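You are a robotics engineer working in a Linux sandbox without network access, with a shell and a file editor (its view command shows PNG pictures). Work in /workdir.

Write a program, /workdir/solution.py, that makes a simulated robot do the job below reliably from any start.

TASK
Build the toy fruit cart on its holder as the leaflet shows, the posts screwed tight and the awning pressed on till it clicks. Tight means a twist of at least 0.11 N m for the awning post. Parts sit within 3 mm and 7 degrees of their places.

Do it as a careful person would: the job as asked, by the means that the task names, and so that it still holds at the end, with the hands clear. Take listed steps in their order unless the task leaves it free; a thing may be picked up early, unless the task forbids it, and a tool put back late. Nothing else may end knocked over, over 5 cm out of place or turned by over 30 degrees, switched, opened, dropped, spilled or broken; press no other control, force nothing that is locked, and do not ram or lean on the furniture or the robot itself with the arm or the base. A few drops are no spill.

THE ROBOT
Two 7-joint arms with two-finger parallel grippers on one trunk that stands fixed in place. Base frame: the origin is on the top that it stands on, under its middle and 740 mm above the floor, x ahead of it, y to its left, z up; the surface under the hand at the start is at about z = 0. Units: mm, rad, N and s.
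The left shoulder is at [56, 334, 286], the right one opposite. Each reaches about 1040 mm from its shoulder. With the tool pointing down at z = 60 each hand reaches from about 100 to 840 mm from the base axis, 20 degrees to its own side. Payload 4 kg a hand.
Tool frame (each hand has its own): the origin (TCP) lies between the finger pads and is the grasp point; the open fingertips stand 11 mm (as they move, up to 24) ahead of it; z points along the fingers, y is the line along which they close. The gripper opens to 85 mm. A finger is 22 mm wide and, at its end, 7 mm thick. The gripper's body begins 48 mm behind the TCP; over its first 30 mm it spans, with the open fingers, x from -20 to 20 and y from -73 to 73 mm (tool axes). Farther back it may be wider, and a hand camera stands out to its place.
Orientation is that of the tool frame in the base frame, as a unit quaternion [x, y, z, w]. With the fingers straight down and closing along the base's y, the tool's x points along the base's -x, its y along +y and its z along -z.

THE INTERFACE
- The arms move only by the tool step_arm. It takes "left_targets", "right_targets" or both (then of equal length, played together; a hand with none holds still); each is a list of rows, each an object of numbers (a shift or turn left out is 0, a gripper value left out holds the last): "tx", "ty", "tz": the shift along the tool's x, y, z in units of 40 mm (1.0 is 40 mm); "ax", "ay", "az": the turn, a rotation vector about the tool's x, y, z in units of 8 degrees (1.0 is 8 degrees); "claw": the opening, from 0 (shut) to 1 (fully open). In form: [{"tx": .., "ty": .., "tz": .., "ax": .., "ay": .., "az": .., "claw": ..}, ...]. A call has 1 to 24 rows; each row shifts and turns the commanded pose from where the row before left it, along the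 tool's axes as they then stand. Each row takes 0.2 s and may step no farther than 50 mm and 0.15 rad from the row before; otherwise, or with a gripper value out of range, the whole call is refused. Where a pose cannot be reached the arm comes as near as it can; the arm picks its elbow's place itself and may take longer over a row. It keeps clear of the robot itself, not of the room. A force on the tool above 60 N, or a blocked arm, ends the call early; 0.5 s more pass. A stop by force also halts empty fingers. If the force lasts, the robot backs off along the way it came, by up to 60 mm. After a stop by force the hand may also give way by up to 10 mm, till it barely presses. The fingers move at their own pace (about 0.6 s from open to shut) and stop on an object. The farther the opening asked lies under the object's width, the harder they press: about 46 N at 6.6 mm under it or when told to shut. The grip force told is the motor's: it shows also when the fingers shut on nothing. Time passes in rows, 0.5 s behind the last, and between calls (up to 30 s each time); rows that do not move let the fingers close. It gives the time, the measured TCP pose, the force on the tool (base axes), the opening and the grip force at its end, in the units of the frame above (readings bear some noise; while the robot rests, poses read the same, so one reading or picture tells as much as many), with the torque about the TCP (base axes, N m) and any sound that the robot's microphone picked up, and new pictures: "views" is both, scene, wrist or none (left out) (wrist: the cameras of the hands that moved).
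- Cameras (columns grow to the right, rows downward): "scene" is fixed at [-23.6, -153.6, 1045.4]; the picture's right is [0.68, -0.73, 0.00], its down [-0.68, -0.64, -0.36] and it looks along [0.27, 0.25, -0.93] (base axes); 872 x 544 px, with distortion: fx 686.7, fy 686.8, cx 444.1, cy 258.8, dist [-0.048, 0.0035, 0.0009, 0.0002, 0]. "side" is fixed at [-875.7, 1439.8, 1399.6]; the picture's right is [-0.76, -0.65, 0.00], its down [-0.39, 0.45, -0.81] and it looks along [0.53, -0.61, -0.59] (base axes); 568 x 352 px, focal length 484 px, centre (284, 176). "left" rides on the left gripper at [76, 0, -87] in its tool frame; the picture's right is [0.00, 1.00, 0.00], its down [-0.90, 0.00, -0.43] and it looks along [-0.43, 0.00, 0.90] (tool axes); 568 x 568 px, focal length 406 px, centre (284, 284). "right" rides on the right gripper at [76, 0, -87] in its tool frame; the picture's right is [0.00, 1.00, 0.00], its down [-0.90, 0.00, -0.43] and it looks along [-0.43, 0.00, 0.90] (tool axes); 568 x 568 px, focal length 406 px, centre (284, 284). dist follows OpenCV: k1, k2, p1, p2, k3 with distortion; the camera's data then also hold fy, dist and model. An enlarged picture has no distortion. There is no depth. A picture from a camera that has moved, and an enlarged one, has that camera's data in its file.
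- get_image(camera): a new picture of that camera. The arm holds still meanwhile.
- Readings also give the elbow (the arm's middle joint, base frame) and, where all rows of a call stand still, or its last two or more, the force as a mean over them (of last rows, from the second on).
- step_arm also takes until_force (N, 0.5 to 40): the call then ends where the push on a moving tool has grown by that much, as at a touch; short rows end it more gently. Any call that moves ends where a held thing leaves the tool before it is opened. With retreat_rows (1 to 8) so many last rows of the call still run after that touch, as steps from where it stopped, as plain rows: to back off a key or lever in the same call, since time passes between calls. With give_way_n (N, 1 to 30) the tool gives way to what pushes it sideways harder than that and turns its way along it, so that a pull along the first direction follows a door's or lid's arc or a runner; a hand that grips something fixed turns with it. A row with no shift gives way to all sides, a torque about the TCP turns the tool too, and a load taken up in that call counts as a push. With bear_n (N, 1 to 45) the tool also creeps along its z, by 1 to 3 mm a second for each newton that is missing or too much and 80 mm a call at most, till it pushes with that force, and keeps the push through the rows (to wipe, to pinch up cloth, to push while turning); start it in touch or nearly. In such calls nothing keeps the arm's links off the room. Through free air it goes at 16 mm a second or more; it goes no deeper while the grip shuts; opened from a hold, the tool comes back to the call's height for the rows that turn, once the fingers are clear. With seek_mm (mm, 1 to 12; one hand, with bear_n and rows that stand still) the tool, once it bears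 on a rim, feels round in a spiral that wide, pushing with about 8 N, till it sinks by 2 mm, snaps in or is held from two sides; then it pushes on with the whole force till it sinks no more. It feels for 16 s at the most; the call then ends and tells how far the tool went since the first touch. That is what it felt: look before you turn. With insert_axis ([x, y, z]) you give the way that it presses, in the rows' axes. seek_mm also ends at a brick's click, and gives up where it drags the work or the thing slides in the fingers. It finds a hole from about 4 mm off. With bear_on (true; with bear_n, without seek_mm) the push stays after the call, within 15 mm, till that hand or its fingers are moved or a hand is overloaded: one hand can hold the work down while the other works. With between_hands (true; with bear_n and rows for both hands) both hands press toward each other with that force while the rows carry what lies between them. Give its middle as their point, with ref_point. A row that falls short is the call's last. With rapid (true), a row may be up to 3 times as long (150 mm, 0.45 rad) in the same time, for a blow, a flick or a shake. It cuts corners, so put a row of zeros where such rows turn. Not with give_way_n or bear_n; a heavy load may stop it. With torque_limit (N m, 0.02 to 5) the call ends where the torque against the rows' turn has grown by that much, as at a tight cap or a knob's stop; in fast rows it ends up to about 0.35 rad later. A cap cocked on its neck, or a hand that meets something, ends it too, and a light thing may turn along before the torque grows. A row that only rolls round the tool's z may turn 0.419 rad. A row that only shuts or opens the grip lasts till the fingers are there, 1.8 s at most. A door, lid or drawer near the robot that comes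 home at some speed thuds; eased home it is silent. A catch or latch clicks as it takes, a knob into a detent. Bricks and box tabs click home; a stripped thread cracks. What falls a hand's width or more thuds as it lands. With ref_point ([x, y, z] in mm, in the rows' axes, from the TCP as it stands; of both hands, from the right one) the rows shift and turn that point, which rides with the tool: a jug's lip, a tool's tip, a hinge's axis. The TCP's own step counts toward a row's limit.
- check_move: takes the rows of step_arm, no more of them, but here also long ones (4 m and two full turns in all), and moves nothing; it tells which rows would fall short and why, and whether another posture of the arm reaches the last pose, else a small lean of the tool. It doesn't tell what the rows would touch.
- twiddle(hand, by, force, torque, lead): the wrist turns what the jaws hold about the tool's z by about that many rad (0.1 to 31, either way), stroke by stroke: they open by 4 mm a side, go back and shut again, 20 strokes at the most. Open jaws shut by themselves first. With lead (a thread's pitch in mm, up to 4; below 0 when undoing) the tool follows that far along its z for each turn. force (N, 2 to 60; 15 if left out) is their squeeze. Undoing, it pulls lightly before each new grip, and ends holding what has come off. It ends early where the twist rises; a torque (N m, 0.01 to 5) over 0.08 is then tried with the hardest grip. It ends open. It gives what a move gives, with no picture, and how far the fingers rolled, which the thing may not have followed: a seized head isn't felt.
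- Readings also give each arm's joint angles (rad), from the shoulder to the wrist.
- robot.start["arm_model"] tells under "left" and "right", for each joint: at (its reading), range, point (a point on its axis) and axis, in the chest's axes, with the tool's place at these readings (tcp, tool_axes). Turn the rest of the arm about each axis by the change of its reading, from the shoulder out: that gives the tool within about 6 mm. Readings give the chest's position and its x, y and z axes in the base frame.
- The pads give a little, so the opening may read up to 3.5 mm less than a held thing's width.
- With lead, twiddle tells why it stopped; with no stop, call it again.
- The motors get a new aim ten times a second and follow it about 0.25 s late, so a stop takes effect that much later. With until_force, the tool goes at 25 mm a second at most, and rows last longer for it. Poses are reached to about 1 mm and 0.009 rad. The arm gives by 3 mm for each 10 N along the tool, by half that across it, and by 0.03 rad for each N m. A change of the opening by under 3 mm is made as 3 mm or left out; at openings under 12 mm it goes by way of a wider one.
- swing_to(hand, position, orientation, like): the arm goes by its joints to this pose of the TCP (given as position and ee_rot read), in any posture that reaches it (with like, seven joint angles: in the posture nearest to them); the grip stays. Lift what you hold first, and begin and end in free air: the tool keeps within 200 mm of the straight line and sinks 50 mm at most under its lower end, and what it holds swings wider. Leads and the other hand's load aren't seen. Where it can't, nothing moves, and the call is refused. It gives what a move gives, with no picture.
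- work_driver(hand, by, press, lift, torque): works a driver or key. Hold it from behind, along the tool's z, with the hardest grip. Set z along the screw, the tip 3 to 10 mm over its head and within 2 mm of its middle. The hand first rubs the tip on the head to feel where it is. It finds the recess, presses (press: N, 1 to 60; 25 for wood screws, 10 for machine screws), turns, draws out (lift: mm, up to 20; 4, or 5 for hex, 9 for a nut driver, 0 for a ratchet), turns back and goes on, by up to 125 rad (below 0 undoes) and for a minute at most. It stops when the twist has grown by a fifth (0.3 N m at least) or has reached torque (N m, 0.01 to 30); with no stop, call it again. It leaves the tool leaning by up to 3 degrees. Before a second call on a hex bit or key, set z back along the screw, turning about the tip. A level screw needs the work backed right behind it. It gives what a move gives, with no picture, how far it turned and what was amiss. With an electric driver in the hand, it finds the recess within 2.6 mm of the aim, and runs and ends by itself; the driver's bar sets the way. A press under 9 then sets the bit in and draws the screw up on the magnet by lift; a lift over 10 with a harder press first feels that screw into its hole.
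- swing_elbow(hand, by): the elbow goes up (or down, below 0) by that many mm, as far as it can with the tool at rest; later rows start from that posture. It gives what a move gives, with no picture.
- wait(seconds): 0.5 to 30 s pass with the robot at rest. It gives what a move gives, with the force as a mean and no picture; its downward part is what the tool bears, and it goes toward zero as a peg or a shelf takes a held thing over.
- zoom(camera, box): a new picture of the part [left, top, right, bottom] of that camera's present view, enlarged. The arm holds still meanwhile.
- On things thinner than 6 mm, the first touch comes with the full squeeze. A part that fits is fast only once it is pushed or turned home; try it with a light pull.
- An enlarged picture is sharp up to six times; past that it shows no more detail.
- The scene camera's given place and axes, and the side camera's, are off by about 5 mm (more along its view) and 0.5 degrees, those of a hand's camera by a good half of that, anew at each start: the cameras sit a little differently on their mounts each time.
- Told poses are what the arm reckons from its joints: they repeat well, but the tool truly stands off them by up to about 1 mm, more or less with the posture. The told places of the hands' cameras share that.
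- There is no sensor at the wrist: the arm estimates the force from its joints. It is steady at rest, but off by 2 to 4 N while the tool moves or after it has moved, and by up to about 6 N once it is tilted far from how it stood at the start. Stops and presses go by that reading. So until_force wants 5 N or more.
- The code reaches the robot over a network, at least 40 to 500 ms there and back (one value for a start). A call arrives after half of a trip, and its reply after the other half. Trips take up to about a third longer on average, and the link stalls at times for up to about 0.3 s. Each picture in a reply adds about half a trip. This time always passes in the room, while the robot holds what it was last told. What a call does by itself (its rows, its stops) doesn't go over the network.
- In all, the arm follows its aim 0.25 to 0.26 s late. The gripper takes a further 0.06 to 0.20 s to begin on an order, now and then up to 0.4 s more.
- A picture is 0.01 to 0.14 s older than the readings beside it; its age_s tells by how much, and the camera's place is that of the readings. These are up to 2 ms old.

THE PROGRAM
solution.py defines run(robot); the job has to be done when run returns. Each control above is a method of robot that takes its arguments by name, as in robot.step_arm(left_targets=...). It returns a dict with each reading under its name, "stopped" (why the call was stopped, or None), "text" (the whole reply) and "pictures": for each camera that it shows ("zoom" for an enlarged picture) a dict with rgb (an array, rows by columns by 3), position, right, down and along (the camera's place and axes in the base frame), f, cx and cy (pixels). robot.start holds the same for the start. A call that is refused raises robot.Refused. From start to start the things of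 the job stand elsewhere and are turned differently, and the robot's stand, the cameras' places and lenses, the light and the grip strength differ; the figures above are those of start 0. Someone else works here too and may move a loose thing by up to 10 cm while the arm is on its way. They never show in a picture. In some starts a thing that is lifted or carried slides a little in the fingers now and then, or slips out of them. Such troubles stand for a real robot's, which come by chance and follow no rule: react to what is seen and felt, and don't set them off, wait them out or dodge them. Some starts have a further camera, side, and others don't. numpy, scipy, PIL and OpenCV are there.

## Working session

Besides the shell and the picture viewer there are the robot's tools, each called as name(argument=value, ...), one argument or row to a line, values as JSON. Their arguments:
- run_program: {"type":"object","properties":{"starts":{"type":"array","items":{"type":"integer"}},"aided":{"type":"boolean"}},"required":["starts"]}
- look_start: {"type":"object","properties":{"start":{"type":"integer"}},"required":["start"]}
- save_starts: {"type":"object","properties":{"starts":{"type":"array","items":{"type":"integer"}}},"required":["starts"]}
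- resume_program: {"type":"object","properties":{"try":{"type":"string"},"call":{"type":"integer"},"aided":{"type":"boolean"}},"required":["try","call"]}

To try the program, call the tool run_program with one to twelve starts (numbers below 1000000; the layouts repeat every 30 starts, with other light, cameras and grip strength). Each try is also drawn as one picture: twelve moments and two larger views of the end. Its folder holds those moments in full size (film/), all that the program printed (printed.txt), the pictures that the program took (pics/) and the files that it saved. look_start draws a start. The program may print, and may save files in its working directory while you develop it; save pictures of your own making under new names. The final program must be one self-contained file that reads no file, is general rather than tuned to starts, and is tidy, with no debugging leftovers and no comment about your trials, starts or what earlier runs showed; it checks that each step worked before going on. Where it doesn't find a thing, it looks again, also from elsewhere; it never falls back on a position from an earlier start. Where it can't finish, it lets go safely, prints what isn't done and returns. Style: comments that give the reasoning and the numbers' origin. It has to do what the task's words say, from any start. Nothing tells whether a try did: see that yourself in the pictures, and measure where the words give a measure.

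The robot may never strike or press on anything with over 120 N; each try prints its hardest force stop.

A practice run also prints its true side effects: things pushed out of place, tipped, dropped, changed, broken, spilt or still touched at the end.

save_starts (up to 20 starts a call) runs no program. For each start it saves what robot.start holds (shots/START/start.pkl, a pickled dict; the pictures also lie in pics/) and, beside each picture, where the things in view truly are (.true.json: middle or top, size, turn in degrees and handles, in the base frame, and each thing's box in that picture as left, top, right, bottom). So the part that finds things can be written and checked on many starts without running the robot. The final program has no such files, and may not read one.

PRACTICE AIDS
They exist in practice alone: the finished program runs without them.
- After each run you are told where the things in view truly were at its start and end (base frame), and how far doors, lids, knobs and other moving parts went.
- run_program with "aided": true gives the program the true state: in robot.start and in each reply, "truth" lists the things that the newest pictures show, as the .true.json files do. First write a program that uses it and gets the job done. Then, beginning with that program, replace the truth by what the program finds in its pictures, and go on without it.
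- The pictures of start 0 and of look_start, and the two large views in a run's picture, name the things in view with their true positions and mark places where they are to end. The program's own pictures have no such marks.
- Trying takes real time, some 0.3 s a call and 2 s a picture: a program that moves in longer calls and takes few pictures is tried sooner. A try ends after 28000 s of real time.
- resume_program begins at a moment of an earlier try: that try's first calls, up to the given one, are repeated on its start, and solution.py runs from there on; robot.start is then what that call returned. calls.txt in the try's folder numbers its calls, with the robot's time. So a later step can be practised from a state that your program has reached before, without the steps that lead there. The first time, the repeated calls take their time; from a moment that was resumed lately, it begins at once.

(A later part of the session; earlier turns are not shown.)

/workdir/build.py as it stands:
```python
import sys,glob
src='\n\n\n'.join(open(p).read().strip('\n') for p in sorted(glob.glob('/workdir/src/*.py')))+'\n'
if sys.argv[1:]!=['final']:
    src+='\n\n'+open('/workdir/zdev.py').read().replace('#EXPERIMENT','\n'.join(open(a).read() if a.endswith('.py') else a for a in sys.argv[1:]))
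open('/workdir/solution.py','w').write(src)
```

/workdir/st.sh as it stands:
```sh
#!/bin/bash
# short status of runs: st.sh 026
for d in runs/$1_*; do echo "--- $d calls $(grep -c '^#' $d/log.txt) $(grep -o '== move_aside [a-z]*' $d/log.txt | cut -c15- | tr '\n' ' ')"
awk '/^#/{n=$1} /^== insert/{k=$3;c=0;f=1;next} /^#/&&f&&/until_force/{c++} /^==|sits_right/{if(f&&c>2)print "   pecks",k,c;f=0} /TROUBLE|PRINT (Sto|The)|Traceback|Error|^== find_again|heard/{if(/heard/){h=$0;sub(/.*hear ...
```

run_program(
  starts=[301,305,307],
)

```text
start 301: the program ran to its end; ended at 59 s after 19 calls; force stops 0; side effects: none; picture: runs/052_start301/film.png
truly, at the start (base frame, mm): cart chassis middle [265.0, 375.0, 21.0], turned 103.0 degrees; wheel set middle [441.0, 437.0, 25.0], turned -47.0 degrees; wheel set middle [266.0, 188.0, 25.0], turned -133.0 degrees; pull handle middle [128.0, 39.0, 8.0], turned 121.0 degrees; cart deck middle [393.0, -38.0, 5.0], turned -93.0 degrees; purple fruit punnet middle [375.0, -198.0, 15.0], turned -16.0 degrees; orange fruit punnet middle [96.0, -175.0, 15.0], turned 95.0 degrees; green fruit punnet middle [216.0, -250.0, 15.0], turned -158.0 degrees; fruit sign middle [408.0, 110.0, 25.0], turned -107.0 degrees; awning post middle [281.0, -389.0, 55.0], turned -97.0 degrees; awning post middle [241.0, -338.0, 55.0], turned -95.0 degrees; striped awning middle [507.0, -316.0, 18.0], turned -14.0 degrees; leaflet middle [569.0, 120.0, 133.0], turned -90.0 degrees; sign rest middle [408.0, 110.0, 7.0], turned -107.0 degrees; wheel rest middle [375.0, 280.0, 15.0], turned -90.0 degrees
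truly, at the end (base frame, mm): cart chassis middle [265.0, 375.0, 21.0], turned 103.0 degrees; wheel set middle [441.0, 437.0, 25.0], turned -47.0 degrees; wheel set middle [266.0, 188.0, 25.0], turned -133.0 degrees; pull handle middle [128.0, 39.0, 8.0], turned 121.0 degrees; cart deck middle [393.0, -38.0, 5.0], turned -93.0 degrees; purple fruit punnet middle [375.0, -198.0, 15.0], turned -16.0 degrees; orange fruit punnet middle [96.0, -175.0, 15.0], turned 95.0 degrees; green fruit punnet middle [216.0, -250.0, 15.0], turned -158.0 degrees; fruit sign middle [408.0, 110.0, 25.0], turned -107.0 degrees; awning post middle [281.0, -389.0, 55.0], turned -97.0 degrees; awning post middle [241.0, -338.0, 55.0], turned -95.0 degrees; striped awning middle [507.0, -316.0, 18.0], turned -14.0 degrees
EXC RuntimeError('survey only')

start 305: the program ran to its end; ended at 71 s after 19 calls; force stops 0; side effects: none; picture: runs/052_start305/film.png
truly, at the start (base frame, mm): cart chassis middle [245.0, 260.0, 21.0], turned 135.0 degrees; wheel set middle [460.0, 423.0, 25.0], turned -111.0 degrees; wheel set middle [297.0, 59.0, 25.0], turned 61.0 degrees; pull handle middle [119.0, 130.0, 8.0], turned -176.0 degrees; cart deck middle [401.0, -123.0, 5.0], turned -95.0 degrees; purple fruit punnet middle [188.0, -391.0, 15.0], turned 10.0 degrees; orange fruit punnet middle [48.0, -158.0, 15.0], turned 71.0 degrees; green fruit punnet middle [209.0, -222.0, 15.0], turned -28.0 degrees; fruit sign middle [413.0, 115.0, 25.0], turned -97.0 degrees; awning post middle [430.0, -363.0, 55.0], turned -79.0 degrees; awning post middle [344.0, -447.0, 55.0], turned -54.0 degrees; striped awning middle [582.0, -229.0, 18.0], turned -77.0 degrees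; leaflet middle [569.0, 120.0, 133.0], turned -90.0 degrees; sign rest middle [413.0, 115.0, 7.0], turned -97.0 degrees; wheel rest middle [375.0, 280.0, 15.0], turned -90.0 degrees
truly, at the end (base frame, mm): cart chassis middle [245.0, 260.0, 21.0], turned 135.0 degrees; wheel set middle [460.0, 423.0, 25.0], turned -111.0 degrees; wheel set middle [297.0, 59.0, 25.0], turned 61.0 degrees; pull handle middle [119.0, 130.0, 8.0], turned -176.0 degrees; cart deck middle [401.0, -123.0, 5.0], turned -95.0 degrees; purple fruit punnet middle [188.0, -391.0, 15.0], turned 10.0 degrees; orange fruit punnet middle [48.0, -158.0, 15.0], turned 71.0 degrees; green fruit punnet middle [209.0, -222.0, 15.0], turned -28.0 degrees; fruit sign middle [413.0, 115.0, 25.0], turned -97.0 degrees; awning post middle [430.0, -363.0, 55.0], turned -79.0 degrees; awning post middle [344.0, -447.0, 55.0], turned -54.0 degrees; striped awning middle [582.0, -229.0, 18.0], turned -77.0 degrees
EXC RuntimeError('survey only')

start 307: the program ran to its end; ended at 58 s after 19 calls; force stops 0; side effects: none; picture: runs/052_start307/film.png
truly, at the start (base frame, mm): cart chassis middle [292.0, 271.0, 21.0], turned -88.0 degrees; wheel set middle [422.0, 505.0, 25.0], turned 4.0 degrees; wheel set middle [412.0, 282.0, 26.0], turned -81.0 degrees; pull handle middle [167.0, 255.0, 8.0], turned 109.0 degrees; cart deck middle [430.0, -15.0, 5.0], turned -95.0 degrees; purple fruit punnet middle [215.0, -308.0, 15.0], turned 56.0 degrees; orange fruit punnet middle [203.0, 22.0, 15.0], turned -158.0 degrees; green fruit punnet middle [171.0, -146.0, 15.0], turned 8.0 degrees; fruit sign middle [444.0, 172.0, 25.0], turned -77.0 degrees; awning post middle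 [361.0, -169.0, 55.0], turned -110.0 degrees; awning post middle [295.0, -330.0, 55.0], turned -56.0 degrees; striped awning middle [586.0, -271.0, 18.0], turned 47.0 degrees; wheel rest middle [407.0, 318.0, 15.0], turned -81.0 degrees; leaflet middle [614.0, 155.0, 133.0], turned -89.0 degrees; sign rest middle [444.0, 172.0, 7.0], turned -77.0 degrees; taped carton middle [650.0, 520.0, 55.0], turned -88.0 degrees
truly, at the end (base frame, mm): cart chassis middle [292.0, 271.0, 21.0], turned -88.0 degrees; wheel set middle [422.0, 505.0, 25.0], turned 4.0 degrees; wheel set middle [412.0, 282.0, 26.0], turned -81.0 degrees; pull handle middle [167.0, 255.0, 8.0], turned 109.0 degrees; cart deck middle [430.0, -15.0, 5.0], turned -95.0 degrees; purple fruit punnet middle [215.0, -308.0, 15.0], turned 56.0 degrees; orange fruit punnet middle [203.0, 22.0, 15.0], turned -158.0 degrees; green fruit punnet middle [171.0, -146.0, 15.0], turned 8.0 degrees; fruit sign middle [444.0, 172.0, 25.0], turned -77.0 degrees; awning post middle [361.0, -169.0, 55.0], turned -110.0 degrees; awning post middle [295.0, -330.0, 55.0], turned -56.0 degrees; striped awning middle [586.0, -271.0, 18.0], turned 47.0 degrees
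EXC RuntimeError('survey only')
```

```bash
cd /workdir && for d in runs/052_*; do echo -n "${d: -3}: "; grep "^stock" $d/log.txt | tail -1 | sed 's/leaflet\(\[[^]]*\]\).*\(carton\[[^]]*\]\).*/L\1 \2/; s/awning.*//' | cut -c7-130; done; python3 - <<'E'
from PIL import Image
import glob
W=Image.new('RGB',(1020,340))
for k,s in enumerate((301,305,307)):
    f=sorted(glob.glob(f'runs/052_start{s}/pics/*_left.png'))[2]
    W.paste(Image.open(f).convert('RGB').resize((340,340)),(340*k,0))
W.save('v/c305.png')
E
```

```text
301: [-110. -610.] [680. 600.] L[569.7 119.3 0.0 y-90.1 t0.0] carton[602.6 470.3 -0.0 y91.4 t0.0]
305: [-100. -600.] [680. 600.] L[568.4 120.8 -0.0 y-90.1 t0.0] carton[596.8 468.1 -0.0 y91.3 t0.0]
307: [ -60. -560.] [730. 660.] L[612.4 155.8 0.0 y-88.9 t0.0] carton[649.4 523.3 0.0 y91.7 t0.0]
```

View /workdir/v/c305.png

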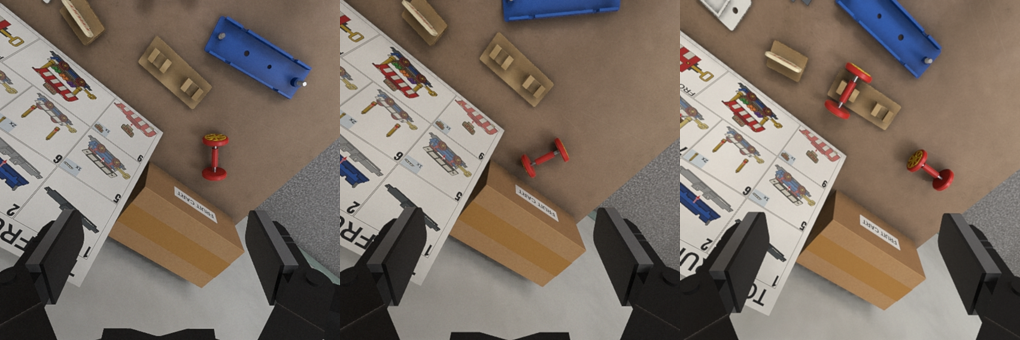

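```bash
cd /workdir && python3 build.py
```

```text
(no output)
```

run_program(
  starts=[312,313,314,315,316,317,318,319,320,321,322,323],
)

```text
start 312: the program ran to its end; ended at 1052 s after 302 calls; force stops 0; side effects: none; picture: runs/053_start312/film.png
truly, at the start (base frame, mm): cart chassis middle [210.0, 18.0, 21.0], turned -83.0 degrees; wheel set middle [499.0, 487.0, 25.0], turned 87.0 degrees; wheel set middle [277.0, 362.0, 25.0], turned -136.0 degrees; pull handle middle [239.0, 211.0, 8.0], turned 83.0 degrees; cart deck middle [423.0, 3.0, 5.0], turned -87.0 degrees; purple fruit punnet middle [170.0, -134.0, 15.0], turned -40.0 degrees; orange fruit punnet middle [319.0, -231.0, 15.0], turned 58.0 degrees; green fruit punnet middle [407.0, -235.0, 15.0], turned 176.0 degrees; fruit sign middle [375.0, 215.0, 25.0], turned -100.0 degrees; awning post middle [449.0, -296.0, 55.0], turned -120.0 degrees; awning post middle [456.0, -237.0, 55.0], turned -86.0 degrees; striped awning middle [609.0, -260.0, 18.0], turned 112.0 degrees; leaflet middle [619.0, 170.0, 133.0], turned -90.0 degrees; sign rest middle [375.0, 215.0, 7.0], turned -100.0 degrees; wheel rest middle [425.0, 330.0, 15.0], turned -90.0 degrees
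truly, at the end (base frame, mm): cart chassis middle [345.0, 30.0, 37.0], turned -90.0 degrees; wheel set middle [344.0, 80.0, 30.0], turned -90.0 degrees; wheel set middle [346.0, -20.0, 30.0], turned -90.0 degrees; pull handle middle [346.0, 143.0, 28.0], turned -92.0 degrees; cart deck middle [345.0, 31.0, 42.0], turned -90.0 degrees; purple fruit punnet middle [345.0, 75.0, 57.0], turned 90.0 degrees; orange fruit punnet middle [345.0, 31.0, 57.0], turned 91.0 degrees; green fruit punnet middle [345.0, -14.0, 57.0], turned -90.0 degrees; fruit sign middle [345.0, 30.0, 170.0], turned -90.0 degrees; awning post middle [345.0, 110.0, 97.0], turned 154.0 degrees; awning post middle [345.0, -50.0, 97.0], turned 10.0 degrees; striped awning middle [345.0, 30.0, 145.0], turned -90.0 degrees

start 313: the program ran to its end; ended at 1126 s after 338 calls; force stops 0; side effects: none; picture: runs/053_start313/film.png
truly, at the start (base frame, mm): cart chassis middle [182.0, 312.0, 21.0], turned -96.0 degrees; wheel set middle [-22.0, 208.0, 25.0], turned -160.0 degrees; wheel set middle [242.0, 66.0, 25.0], turned -70.0 degrees; pull handle middle [154.0, -59.0, 8.0], turned 5.0 degrees; cart deck middle [332.0, 17.0, 5.0], turned -92.0 degrees; purple fruit punnet middle [194.0, -139.0, 15.0], turned 80.0 degrees; orange fruit punnet middle [163.0, -366.0, 15.0], turned 122.0 degrees; green fruit punnet middle [242.0, -307.0, 15.0], turned -138.0 degrees; fruit sign middle [364.0, 197.0, 25.0], turned -84.0 degrees; awning post middle [278.0, -196.0, 55.0], turned -53.0 degrees; awning post middle [340.0, -374.0, 55.0], turned -73.0 degrees; striped awning middle [448.0, -239.0, 18.0], turned -172.0 degrees; leaflet middle [515.0, 153.0, 133.0],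 turned -92.0 degrees; sign rest middle [364.0, 197.0, 7.0], turned -84.0 degrees; wheel rest middle [325.0, 330.0, 15.0], turned -90.0 degrees
truly, at the end (base frame, mm): cart chassis middle [244.0, 30.0, 37.0], turned -90.0 degrees; wheel set middle [244.0, -20.0, 30.0], turned -90.0 degrees; wheel set middle [245.0, 80.0, 30.0], turned 90.0 degrees; pull handle middle [242.0, 143.0, 28.0], turned -87.0 degrees; cart deck middle [244.0, 30.0, 42.0], turned 90.0 degrees; purple fruit punnet middle [244.0, 74.0, 57.0], turned -90.0 degrees; orange fruit punnet middle [244.0, 30.0, 57.0], turned -90.0 degrees; green fruit punnet middle [245.0, -14.0, 57.0], turned 91.0 degrees; fruit sign middle [244.0, 30.0, 170.0], turned -90.0 degrees; awning post middle [244.0, 110.0, 97.0], turned -145.0 degrees; awning post middle [244.0, -50.0, 97.0], turned -158.0 degrees; striped awning middle [244.0, 30.0, 145.0], turned -90.0 degrees

start 314: the program ran to its end; ended at 1469 s after 367 calls; force stops 0; side effects: none; picture: runs/053_start314/film.png
truly, at the start (base frame, mm): cart chassis middle [311.0, 297.0, 21.0], turned -95.0 degrees; wheel set middle [332.0, 98.0, 27.0], turned -91.0 degrees; wheel set middle [426.0, 334.0, 26.0], turned -95.0 degrees; pull handle middle [184.0, 278.0, 8.0], turned -15.0 degrees; cart deck middle [445.0, 12.0, 5.0], turned -98.0 degrees; purple fruit punnet middle [282.0, -26.0, 15.0], turned -139.0 degrees; orange fruit punnet middle [524.0, -302.0, 15.0], turned -112.0 degrees; green fruit punnet middle [244.0, -266.0, 15.0], turned 180.0 degrees; fruit sign middle [424.0, 205.0, 25.0], turned -69.0 degrees; awning post middle [414.0, -299.0, 55.0], turned -100.0 degrees; awning post middle [339.0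, -211.0, 55.0], turned -108.0 degrees; striped awning middle [537.0, -199.0, 18.0], turned 174.0 degrees; leaflet middle [619.0, 170.0, 133.0], turned -90.0 degrees; sign rest middle [424.0, 205.0, 7.0], turned -69.0 degrees; wheel rest middle [429.0, 370.0, 15.0], turned -95.0 degrees
truly, at the end (base frame, mm): cart chassis middle [215.0, 31.0, 30.0], turned -89.0 degrees; wheel set middle [214.0, 82.0, 25.0], turned 91.0 degrees; wheel set middle [215.0, -19.0, 25.0], turned 91.0 degrees; pull handle middle [210.0, 144.0, 22.0], turned -85.0 degrees; cart deck middle [216.0, 31.0, 36.0], turned 91.0 degrees; purple fruit punnet middle [214.0, 76.0, 51.0], turned -89.0 degrees; orange fruit punnet middle [215.0, 31.0, 51.0], turned 91.0 degrees; green fruit punnet middle [216.0, -13.0, 51.0], turned -89.0 degrees; fruit sign middle [424.0, 205.0, 25.0], turned -69.0 degrees; awning post middle [217.0, -49.0, 91.0], turned -7.0 degrees; awning post middle [214.0, 111.0, 91.0], turned 157.0 degrees; striped awning middle [293.0, 31.0, 23.0], turned 91.0 degrees; sign rest middle [424.0, 205.0, 7.0], turned -69.0 degrees; leaflet middle [619.0, 170.0, 133.0], turned -90.0 degrees; wheel rest middle [429.0, 370.0, 15.0], turned -95.0 degrees
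EXC RuntimeError('dev stop, thrice the same')

start 315: the program ran to its end; ended at 974 s after 294 calls; force stops 0; side effects: none; picture: runs/053_start315/film.png
truly, at the start (base frame, mm): cart chassis middle [225.0, 331.0, 21.0], turned -153.0 degrees; wheel set middle [441.0, 412.0, 25.0], turned 59.0 degrees; wheel set middle [309.0, 191.0, 25.0], turned -75.0 degrees; pull handle middle [167.0, 20.0, 8.0], turned 79.0 degrees; cart deck middle [424.0, -91.0, 5.0], turned -88.0 degrees; purple fruit punnet middle [325.0, -284.0, 15.0], turned 107.0 degrees; orange fruit punnet middle [124.0, -105.0, 15.0], turned 38.0 degrees; green fruit punnet middle [250.0, -24.0, 15.0], turned -57.0 degrees; fruit sign middle [447.0, 202.0, 25.0], turned -93.0 degrees; awning post middle [415.0, -282.0, 55.0], turned -113.0 degrees; awning post middle [407.0, -342.0, 55.0], turned -68.0 degrees; striped awning middle [577.0, -294.0, 18.0], turned 150.0 degrees; leaflet middle [613.0, 171.0, 133.0], turned -90.0 degrees; sign rest middle [447.0, 202.0, 7.0], turned -93.0 degrees; wheel rest middle [415.0, 335.0, 15.0], turned -90.0 degrees
truly, at the end (base frame, mm): cart chassis middle [345.0, 31.0, 37.0], turned -90.0 degrees; wheel set middle [347.0, -19.0, 30.0], turned 91.0 degrees; wheel set middle [345.0, 81.0, 30.0], turned 91.0 degrees; pull handle middle [344.0, 144.0, 28.0], turned -90.0 degrees; cart deck middle [345.0, 31.0, 42.0], turned -90.0 degrees; purple fruit punnet middle [346.0, 74.0, 57.0], turned 90.0 degrees; orange fruit punnet middle [346.0, 30.0, 57.0], turned 90.0 degrees; green fruit punnet middle [345.0, -13.0, 57.0], turned -89.0 degrees; fruit sign middle [345.0, 31.0, 170.0], turned 90.0 degrees; awning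 post middle [345.0, -49.0, 97.0], turned 149.0 degrees; awning post middle [345.0, 111.0, 97.0], turned 147.0 degrees; striped awning middle [345.0, 31.0, 145.0], turned -90.0 degrees

start 316: the program ran to its end; ended at 987 s after 319 calls; force stops 0; side effects: none; picture: runs/053_start316/film.png
truly, at the start (base frame, mm): cart chassis middle [213.0, 239.0, 21.0], turned 157.0 degrees; wheel set middle [237.0, 95.0, 25.0], turned 167.0 degrees; wheel set middle [454.0, 213.0, 26.0], turned -106.0 degrees; pull handle middle [192.0, 108.0, 8.0], turned 57.0 degrees; cart deck middle [453.0, -59.0, 5.0], turned -92.0 degrees; purple fruit punnet middle [166.0, 6.0, 15.0], turned 42.0 degrees; orange fruit punnet middle [262.0, -163.0, 15.0], turned 118.0 degrees; green fruit punnet middle [283.0, -392.0, 15.0], turned 17.0 degrees; fruit sign middle [468.0, 88.0, 25.0], turned -85.0 degrees; awning post middle [395.0, -342.0, 55.0], turned -78.0 degrees; awning post middle [334.0, -478.0, 55.0], turned -115.0 degrees; striped awning middle [614.0, -302.0, 18.0], turned -45.0 degrees; leaflet middle [619.0, 70.0, 133.0], turned -90.0 degrees; sign rest middle [468.0, 88.0, 7.0], turned -85.0 degrees; wheel rest middle [464.0, 248.0, 15.0], turned -106.0 degrees; taped carton middle [650.0, 420.0, 55.0], turned -88.0 degrees
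truly, at the end (base frame, mm): cart chassis middle [345.0, -70.0, 37.0], turned -90.0 degrees; wheel set middle [346.0, -20.0, 30.0], turned -90.0 degrees; wheel set middle [345.0, -120.0, 30.0], turned -90.0 degrees; pull handle middle [344.0, 43.0, 28.0], turned -91.0 degrees; cart deck middle [345.0, -70.0, 42.0], turned -90.0 degrees; purple fruit punnet middle [344.0, -26.0, 57.0], turned -89.0 degrees; orange fruit punnet middle [345.0, -71.0, 57.0], turned 91.0 degrees; green fruit punnet middle [346.0, -114.0, 57.0], turned 90.0 degrees; fruit sign middle [345.0, -70.0, 170.0], turned -90.0 degrees; awning post middle [345.0, -150.0, 97.0], turned 175.0 degrees; awning post middle [344.0, 10.0, 97.0], turned -21.0 degrees; striped awning middle [345.0, -70.0, 145.0], turned 90.0 degrees

start 317: the program ran to its end; ended at 974 s after 282 calls; force stops 0; side effects: none; picture: runs/053_start317/film.png
truly, at the start (base frame, mm): cart chassis middle [145.0, 140.0, 21.0], turned 94.0 degrees; wheel set middle [217.0, 409.0, 25.0], turned 140.0 degrees; wheel set middle [261.0, 273.0, 25.0], turned 160.0 degrees; pull handle middle [250.0, 66.0, 8.0], turned 20.0 degrees; cart deck middle [438.0, 34.0, 5.0], turned -84.0 degrees; purple fruit punnet middle [203.0, -99.0, 15.0], turned 47.0 degrees; orange fruit punnet middle [310.0, -230.0, 15.0], turned -101.0 degrees; green fruit punnet middle [222.0, -232.0, 15.0], turned -127.0 degrees; fruit sign middle [428.0, 209.0, 25.0], turned -87.0 degrees; awning post middle [306.0, -283.0, 55.0], turned -88.0 degrees; awning post middle [557.0, -346.0, 55.0], turned -123.0 degrees; striped awning middle [522.0, -189.0, 18.0], turned 111.0 degrees; leaflet middle [617.0, 163.0, 133.0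], turned -90.0 degrees; sign rest middle [428.0, 209.0, 7.0], turned -87.0 degrees; wheel rest middle [425.0, 330.0, 15.0], turned -90.0 degrees
truly, at the end (base frame, mm): cart chassis middle [345.0, 31.0, 37.0], turned -90.0 degrees; wheel set middle [346.0, -19.0, 30.0], turned 91.0 degrees; wheel set middle [346.0, 81.0, 30.0], turned 90.0 degrees; pull handle middle [344.0, 144.0, 28.0], turned -90.0 degrees; cart deck middle [345.0, 31.0, 42.0], turned -90.0 degrees; purple fruit punnet middle [345.0, 76.0, 57.0], turned 90.0 degrees; orange fruit punnet middle [346.0, 31.0, 57.0], turned 90.0 degrees; green fruit punnet middle [346.0, -13.0, 57.0], turned 91.0 degrees; fruit sign middle [344.0, 31.0, 170.0], turned 90.0 degrees; awning post middle [345.0, -49.0, 97.0], turned 12.0 degrees; awning post middle [345.0, 111.0, 97.0], turned 151.0 degrees; striped awning middle [345.0, 31.0, 145.0], turned -90.0 degrees

start 318: the program ran to its end; ended at 1001 s after 285 calls; force stops 0; side effects: none; picture: runs/053_start318/film.png
truly, at the start (base frame, mm): cart chassis middle [230.0, 288.0, 21.0], turned -21.0 degrees; wheel set middle [425.0, 393.0, 25.0], turned -77.0 degrees; wheel set middle [319.0, 77.0, 25.0], turned 20.0 degrees; pull handle middle [308.0, -195.0, 8.0], turned 1.0 degrees; cart deck middle [422.0, -51.0, 5.0], turned -93.0 degrees; purple fruit punnet middle [68.0, -173.0, 15.0], turned -157.0 degrees; orange fruit punnet middle [178.0, -29.0, 15.0], turned 122.0 degrees; green fruit punnet middle [214.0, -377.0, 15.0], turned -50.0 degrees; fruit sign middle [416.0, 90.0, 25.0], turned -87.0 degrees; awning post middle [294.0, -402.0, 55.0], turned -75.0 degrees; awning post middle [359.0, -327.0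, 55.0], turned -117.0 degrees; striped awning middle [507.0, -311.0, 18.0], turned 13.0 degrees; leaflet middle [569.0, 120.0, 133.0], turned -90.0 degrees; sign rest middle [416.0, 90.0, 7.0], turned -87.0 degrees; wheel rest middle [375.0, 280.0, 15.0], turned -90.0 degrees
truly, at the end (base frame, mm): cart chassis middle [295.0, -20.0, 37.0], turned -89.0 degrees; wheel set middle [296.0, -70.0, 30.0], turned -89.0 degrees; wheel set middle [295.0, 30.0, 30.0], turned -89.0 degrees; pull handle middle [294.0, 93.0, 28.0], turned -91.0 degrees; cart deck middle [295.0, -20.0, 42.0], turned -89.0 degrees; purple fruit punnet middle [295.0, 24.0, 57.0], turned 90.0 degrees; orange fruit punnet middle [296.0, -21.0, 57.0], turned 91.0 degrees; green fruit punnet middle [296.0, -64.0, 57.0], turned -88.0 degrees; fruit sign middle [295.0, -20.0, 170.0], turned -89.0 degrees; awning post middle [296.0, -100.0, 97.0], turned -11.0 degrees; awning post middle [294.0, 60.0, 97.0], turned 158.0 degrees; striped awning middle [295.0, -20.0, 145.0], turned 91.0 degrees

start 319: the program ran to its end; ended at 1086 s after 343 calls; force stops 0; side effects: none; picture: runs/053_start319/film.png
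truly, at the start (base frame, mm): cart chassis middle [239.0, 291.0, 21.0], turned 72.0 degrees; wheel set middle [432.0, 268.0, 25.0], turned -14.0 degrees; wheel set middle [376.0, 12.0, 27.0], turned 82.0 degrees; pull handle middle [105.0, 37.0, 8.0], turned -129.0 degrees; cart deck middle [465.0, -90.0, 5.0], turned -92.0 degrees; purple fruit punnet middle [225.0, -307.0, 15.0], turned -141.0 degrees; orange fruit punnet middle [207.0, -28.0, 15.0], turned 108.0 degrees; green fruit punnet middle [515.0, -422.0, 15.0], turned -17.0 degrees; fruit sign middle [372.0, 165.0, 25.0], turned -113.0 degrees; awning post middle [444.0, -370.0, 55.0], turned -90.0 degrees; awning post middle [349.0, -398.0, 55.0], turned -53.0 degrees; striped awning middle [437.0, -258.0, 18.0], turned -173.0 degrees; wheel rest middle [467.0, 202.0, 15.0], turned -91.0 degrees; sign rest middle [372.0, 165.0, 7.0], turned -113.0 degrees; leaflet middle [612.0, 47.0, 133.0], turned -90.0 degrees; taped carton middle [650.0, 420.0, 55.0], turned -88.0 degrees
truly, at the end (base frame, mm): cart chassis middle [345.0, -70.0, 37.0], turned -90.0 degrees; wheel set middle [345.0, -120.0, 30.0], turned 90.0 degrees; wheel set middle [346.0, -20.0, 30.0], turned -90.0 degrees; pull handle middle [346.0, 43.0, 28.0], turned -92.0 degrees; cart deck middle [345.0, -70.0, 42.0], turned 89.0 degrees; purple fruit punnet middle [345.0, -26.0, 57.0], turned -90.0 degrees; orange fruit punnet middle [345.0, -70.0, 57.0], turned 89.0 degrees; green fruit punnet middle [345.0, -114.0, 57.0], turned -91.0 degrees; fruit sign middle [345.0, -70.0, 170.0], turned -90.0 degrees; awning post middle [345.0, 10.0, 97.0], turned 11.0 degrees; awning post middle [345.0, -150.0, 97.0], turned -25.0 degrees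; striped awning middle [345.0, -70.0, 145.0], turned -90.0 degrees

start 320: the program ran to its end; ended at 940 s after 282 calls; force stops 0; side effects: none; picture: runs/053_start320/film.png
truly, at the start (base frame, mm): cart chassis middle [302.0, 328.0, 21.0], turned -93.0 degrees; wheel set middle [198.0, 331.0, 25.0], turned 129.0 degrees; wheel set middle [372.0, 141.0, 27.0], turned -30.0 degrees; pull handle middle [196.0, 38.0, 8.0], turned -174.0 degrees; cart deck middle [431.0, -59.0, 5.0], turned -83.0 degrees; purple fruit punnet middle [211.0, -51.0, 15.0], turned -23.0 degrees; orange fruit punnet middle [572.0, -132.0, 15.0], turned -175.0 degrees; green fruit punnet middle [294.0, -119.0, 15.0], turned 27.0 degrees; fruit sign middle [462.0, 133.0, 25.0], turned -110.0 degrees; awning post middle [331.0, -344.0, 55.0], turned -96.0 degrees; awning post middle [443.0, -287.0, 55.0], turned -105.0 degrees; striped awning middle [601.0, -298.0, 18.0], turned 133.0 degrees; leaflet middle [611.0, 157.0, 133.0], turned -90.0 degrees; sign rest middle [462.0, 133.0, 7.0], turned -110.0 degrees; wheel rest middle [425.0, 330.0, 15.0], turned -90.0 degrees
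truly, at the end (base frame, mm): cart chassis middle [345.0, 31.0, 37.0], turned -90.0 degrees; wheel set middle [345.0, -19.0, 30.0], turned 91.0 degrees; wheel set middle [345.0, 80.0, 30.0], turned 90.0 degrees; pull handle middle [343.0, 144.0, 28.0], turned -88.0 degrees; cart deck middle [344.0, 31.0, 42.0], turned 90.0 degrees; purple fruit punnet middle [345.0, 75.0, 57.0], turned 90.0 degrees; orange fruit punnet middle [345.0, 32.0, 57.0], turned -90.0 degrees; green fruit punnet middle [345.0, -13.0, 57.0], turned 90.0 degrees; fruit sign middle [345.0, 31.0, 170.0], turned -90.0 degrees; awning post middle [345.0, 111.0, 97.0], turned -179.0 degrees; awning post middle [345.0, -49.0, 97.0], turned -10.0 degrees; striped awning middle [345.0, 31.0, 145.0], turned -90.0 degrees

start 321: the program ran to its end; ended at 1000 s after 304 calls; force stops 0; side effects: none; picture: runs/053_start321/film.png
truly, at the start (base frame, mm): cart chassis middle [304.0, 246.0, 21.0], turned -87.0 degrees; wheel set middle [195.0, 354.0, 25.0], turned -17.0 degrees; wheel set middle [421.0, 480.0, 25.0], turned -93.0 degrees; pull handle middle [148.0, 81.0, 8.0], turned 80.0 degrees; cart deck middle [473.0, 33.0, 5.0], turned -91.0 degrees; purple fruit punnet middle [392.0, 53.0, 15.0], turned 178.0 degrees; orange fruit punnet middle [163.0, -34.0, 15.0], turned 14.0 degrees; green fruit punnet middle [271.0, 51.0, 15.0], turned -43.0 degrees; fruit sign middle [437.0, 212.0, 25.0], turned -71.0 degrees; awning post middle [315.0, -341.0, 55.0], turned -113.0 degrees; awning post middle [434.0, -343.0, 55.0], turned -79.0 degrees; striped awning middle [555.0, -190.0, 18.0], turned -43.0 degrees; leaflet middle [619.0, 170.0, 133.0], turned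 -90.0 degrees; sign rest middle [437.0, 212.0, 7.0], turned -71.0 degrees; wheel rest middle [425.0, 330.0, 15.0], turned -90.0 degrees
truly, at the end (base frame, mm): cart chassis middle [345.0, 31.0, 37.0], turned -90.0 degrees; wheel set middle [346.0, -19.0, 30.0], turned -90.0 degrees; wheel set middle [346.0, 80.0, 30.0], turned 90.0 degrees; pull handle middle [346.0, 144.0, 28.0], turned -92.0 degrees; cart deck middle [345.0, 31.0, 42.0], turned 90.0 degrees; purple fruit punnet middle [345.0, 75.0, 57.0], turned 90.0 degrees; orange fruit punnet middle [344.0, 31.0, 57.0], turned -90.0 degrees; green fruit punnet middle [345.0, -13.0, 57.0], turned -90.0 degrees; fruit sign middle [345.0, 31.0, 170.0], turned 90.0 degrees; awning post middle [345.0, -49.0, 97.0], turned 158.0 degrees; awning post middle [345.0, 111.0, 97.0], turned -164.0 degrees; striped awning middle [345.0, 31.0, 145.0], turned 90.0 degrees

start 322: the program ran to its end; ended at 1038 s after 299 calls; force stops 0; side effects: none; picture: runs/053_start322/film.png
truly, at the start (base frame, mm): cart chassis middle [243.0, 255.0, 21.0], turned -92.0 degrees; wheel set middle [314.0, 435.0, 25.0], turned -145.0 degrees; wheel set middle [223.0, 110.0, 25.0], turned -77.0 degrees; pull handle middle [13.0, 138.0, 8.0], turned 53.0 degrees; cart deck middle [378.0, -13.0, 5.0], turned -86.0 degrees; purple fruit punnet middle [214.0, 6.0, 15.0], turned -75.0 degrees; orange fruit punnet middle [141.0, -26.0, 15.0], turned -99.0 degrees; green fruit punnet middle [205.0, -267.0, 15.0], turned -92.0 degrees; fruit sign middle [340.0, 147.0, 25.0], turned -88.0 degrees; awning post middle [258.0, -224.0, 55.0], turned -101.0 degrees; awning post middle [429.0, -271.0,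 55.0], turned -116.0 degrees; striped awning middle [520.0, -302.0, 18.0], turned 92.0 degrees; leaflet middle [570.0, 99.0, 133.0], turned -90.0 degrees; sign rest middle [340.0, 147.0, 7.0], turned -88.0 degrees; wheel rest middle [375.0, 280.0, 15.0], turned -90.0 degrees; taped carton middle [600.0, 470.0, 55.0], turned -88.0 degrees
truly, at the end (base frame, mm): cart chassis middle [295.0, -20.0, 37.0], turned -90.0 degrees; wheel set middle [295.0, -70.0, 30.0], turned -90.0 degrees; wheel set middle [295.0, 30.0, 30.0], turned 90.0 degrees; pull handle middle [295.0, 93.0, 28.0], turned -91.0 degrees; cart deck middle [295.0, -21.0, 42.0], turned -90.0 degrees; purple fruit punnet middle [295.0, 22.0, 57.0], turned 90.0 degrees; orange fruit punnet middle [295.0, -22.0, 57.0], turned -90.0 degrees; green fruit punnet middle [295.0, -66.0, 57.0], turned -90.0 degrees; fruit sign middle [295.0, -20.0, 170.0], turned 90.0 degrees; awning post middle [295.0, -100.0, 97.0], turned -35.0 degrees; awning post middle [295.0, 60.0, 97.0], turned 157.0 degrees; striped awning middle [295.0, -20.0, 145.0], turned -90.0 degrees

start 323: the program ran to its end; ended at 899 s after 275 calls; force stops 0; side effects: none; picture: runs/053_start323/film.png
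truly, at the start (base frame, mm): cart chassis middle [169.0, 221.0, 21.0], turned 83.0 degrees; wheel set middle [475.0, 286.0, 25.0], turned 171.0 degrees; wheel set middle [298.0, 230.0, 25.0], turned -51.0 degrees; pull handle middle [176.0, 52.0, 8.0], turned -20.0 degrees; cart deck middle [465.0, 10.0, 5.0], turned -92.0 degrees; purple fruit punnet middle [525.0, -369.0, 15.0], turned 8.0 degrees; orange fruit punnet middle [378.0, -128.0, 15.0], turned 169.0 degrees; green fruit punnet middle [140.0, -222.0, 15.0], turned -59.0 degrees; fruit sign middle [451.0, 170.0, 25.0], turned -78.0 degrees; awning post middle [323.0, -218.0, 55.0], turned -124.0 degrees; awning post middle [388.0, -385.0, 55.0], turned -69.0 degrees; striped awning middle [510.0, -208.0, 18.0], turned -95.0 degrees; leaflet middle [612.0, 133.0, 133.0], turned -89.0 degrees; sign rest middle [451.0, 170.0, 7.0], turned -78.0 degrees; wheel rest middle [348.0, 333.0, 15.0], turned -93.0 degrees
truly, at the end (base frame, mm): cart chassis middle [345.0, 30.0, 37.0], turned -90.0 degrees; wheel set middle [345.0, -20.0, 30.0], turned 90.0 degrees; wheel set middle [346.0, 80.0, 30.0], turned 90.0 degrees; pull handle middle [346.0, 143.0, 28.0], turned -92.0 degrees; cart deck middle [344.0, 30.0, 42.0], turned -90.0 degrees; purple fruit punnet middle [344.0, 74.0, 57.0], turned 90.0 degrees; orange fruit punnet middle [344.0, 30.0, 57.0], turned -90.0 degrees; green fruit punnet middle [345.0, -15.0, 57.0], turned -90.0 degrees; fruit sign middle [345.0, 30.0, 170.0], turned -90.0 degrees; awning post middle [345.0, 110.0, 97.0], turned 155.0 degrees; awning post middle [345.0, -50.0, 97.0], turned -147.0 degrees; striped awning middle [345.0, 30.0, 145.0], turned 90.0 degrees
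```

```bash
cd /workdir; ./st.sh 053_start314 1 2>/dev/null | head -0; ./st.sh 053 7 | grep -v "heard: snap\|PRINT The"; grep -l "leant" runs/053_*/log.txt
```

```text
--- runs/053_start312 calls 302 deck sign 
   pecks purple 3
--- runs/053_start313 calls 338 wheels chassis chassis orange 
   #84 !! TROUBLE the wheels slipped out of the fingers
   #84 == find_again wheels[-3.8 204.9 95.6 y13.6 t0.3]
   #108 == find_again wheels[-23.4 208.3 25.5 y20.7 t0.3]
   #159 !! TROUBLE the deck slipped out of the fingers
   #159 == find_again deck[331.8 15.7 77.8 y98.5 t0.1]
--- runs/053_start314 calls 367 wheels purple awning awning awning 
   #279 !! TROUBLE the awning is not home
   #279 == find_again awning[345.0 32.7 128.8 y-89.3 t1.7]
   #295 == find_again purple[345.3 74.8 43.0 y90.3 t0.5]
   #299 == find_again orange[344.3 30.3 41.4 y-88.9 t0.6]
   #303 == find_again green[345.8 -13.6 42.1 y91.2 t1.0]
   #307 !! TROUBLE there was no room to take the awning
   #307 == find_again awning[300.6 32.5 40.5 y-89.7 t21.3]
--- runs/053_start315 calls 294 wheels 
   pecks green 4
--- runs/053_start316 calls 319 orange 
   pecks orange 4
   #231 !! TROUBLE the orange cannot be fitted as it is held
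--- runs/053_start317 calls 282 
   #55 == find_again wheels[256.6 273.3 24.9 y159.6 t0.0]
   pecks orange 3
   pecks green 3
--- runs/053_start318 calls 285 wheels 
   pecks orange 3
--- runs/053_start319 calls 343 wheels post 
   #82 == find_again wheels[430.4 267.9 24.9 y165.7 t0.0]
   #158 !! TROUBLE the post slipped out of the fingers
   #158 == find_again post[398.8 -27.2 70.7 y80.6 t0.5]
   pecks orange 7
--- runs/053_start320 calls 282 wheels deck 
--- runs/053_start321 calls 304 chassis chassis purple green 
--- runs/053_start322 calls 299 wheels purple 
--- runs/053_start323 calls 275 
   pecks orange 3
```

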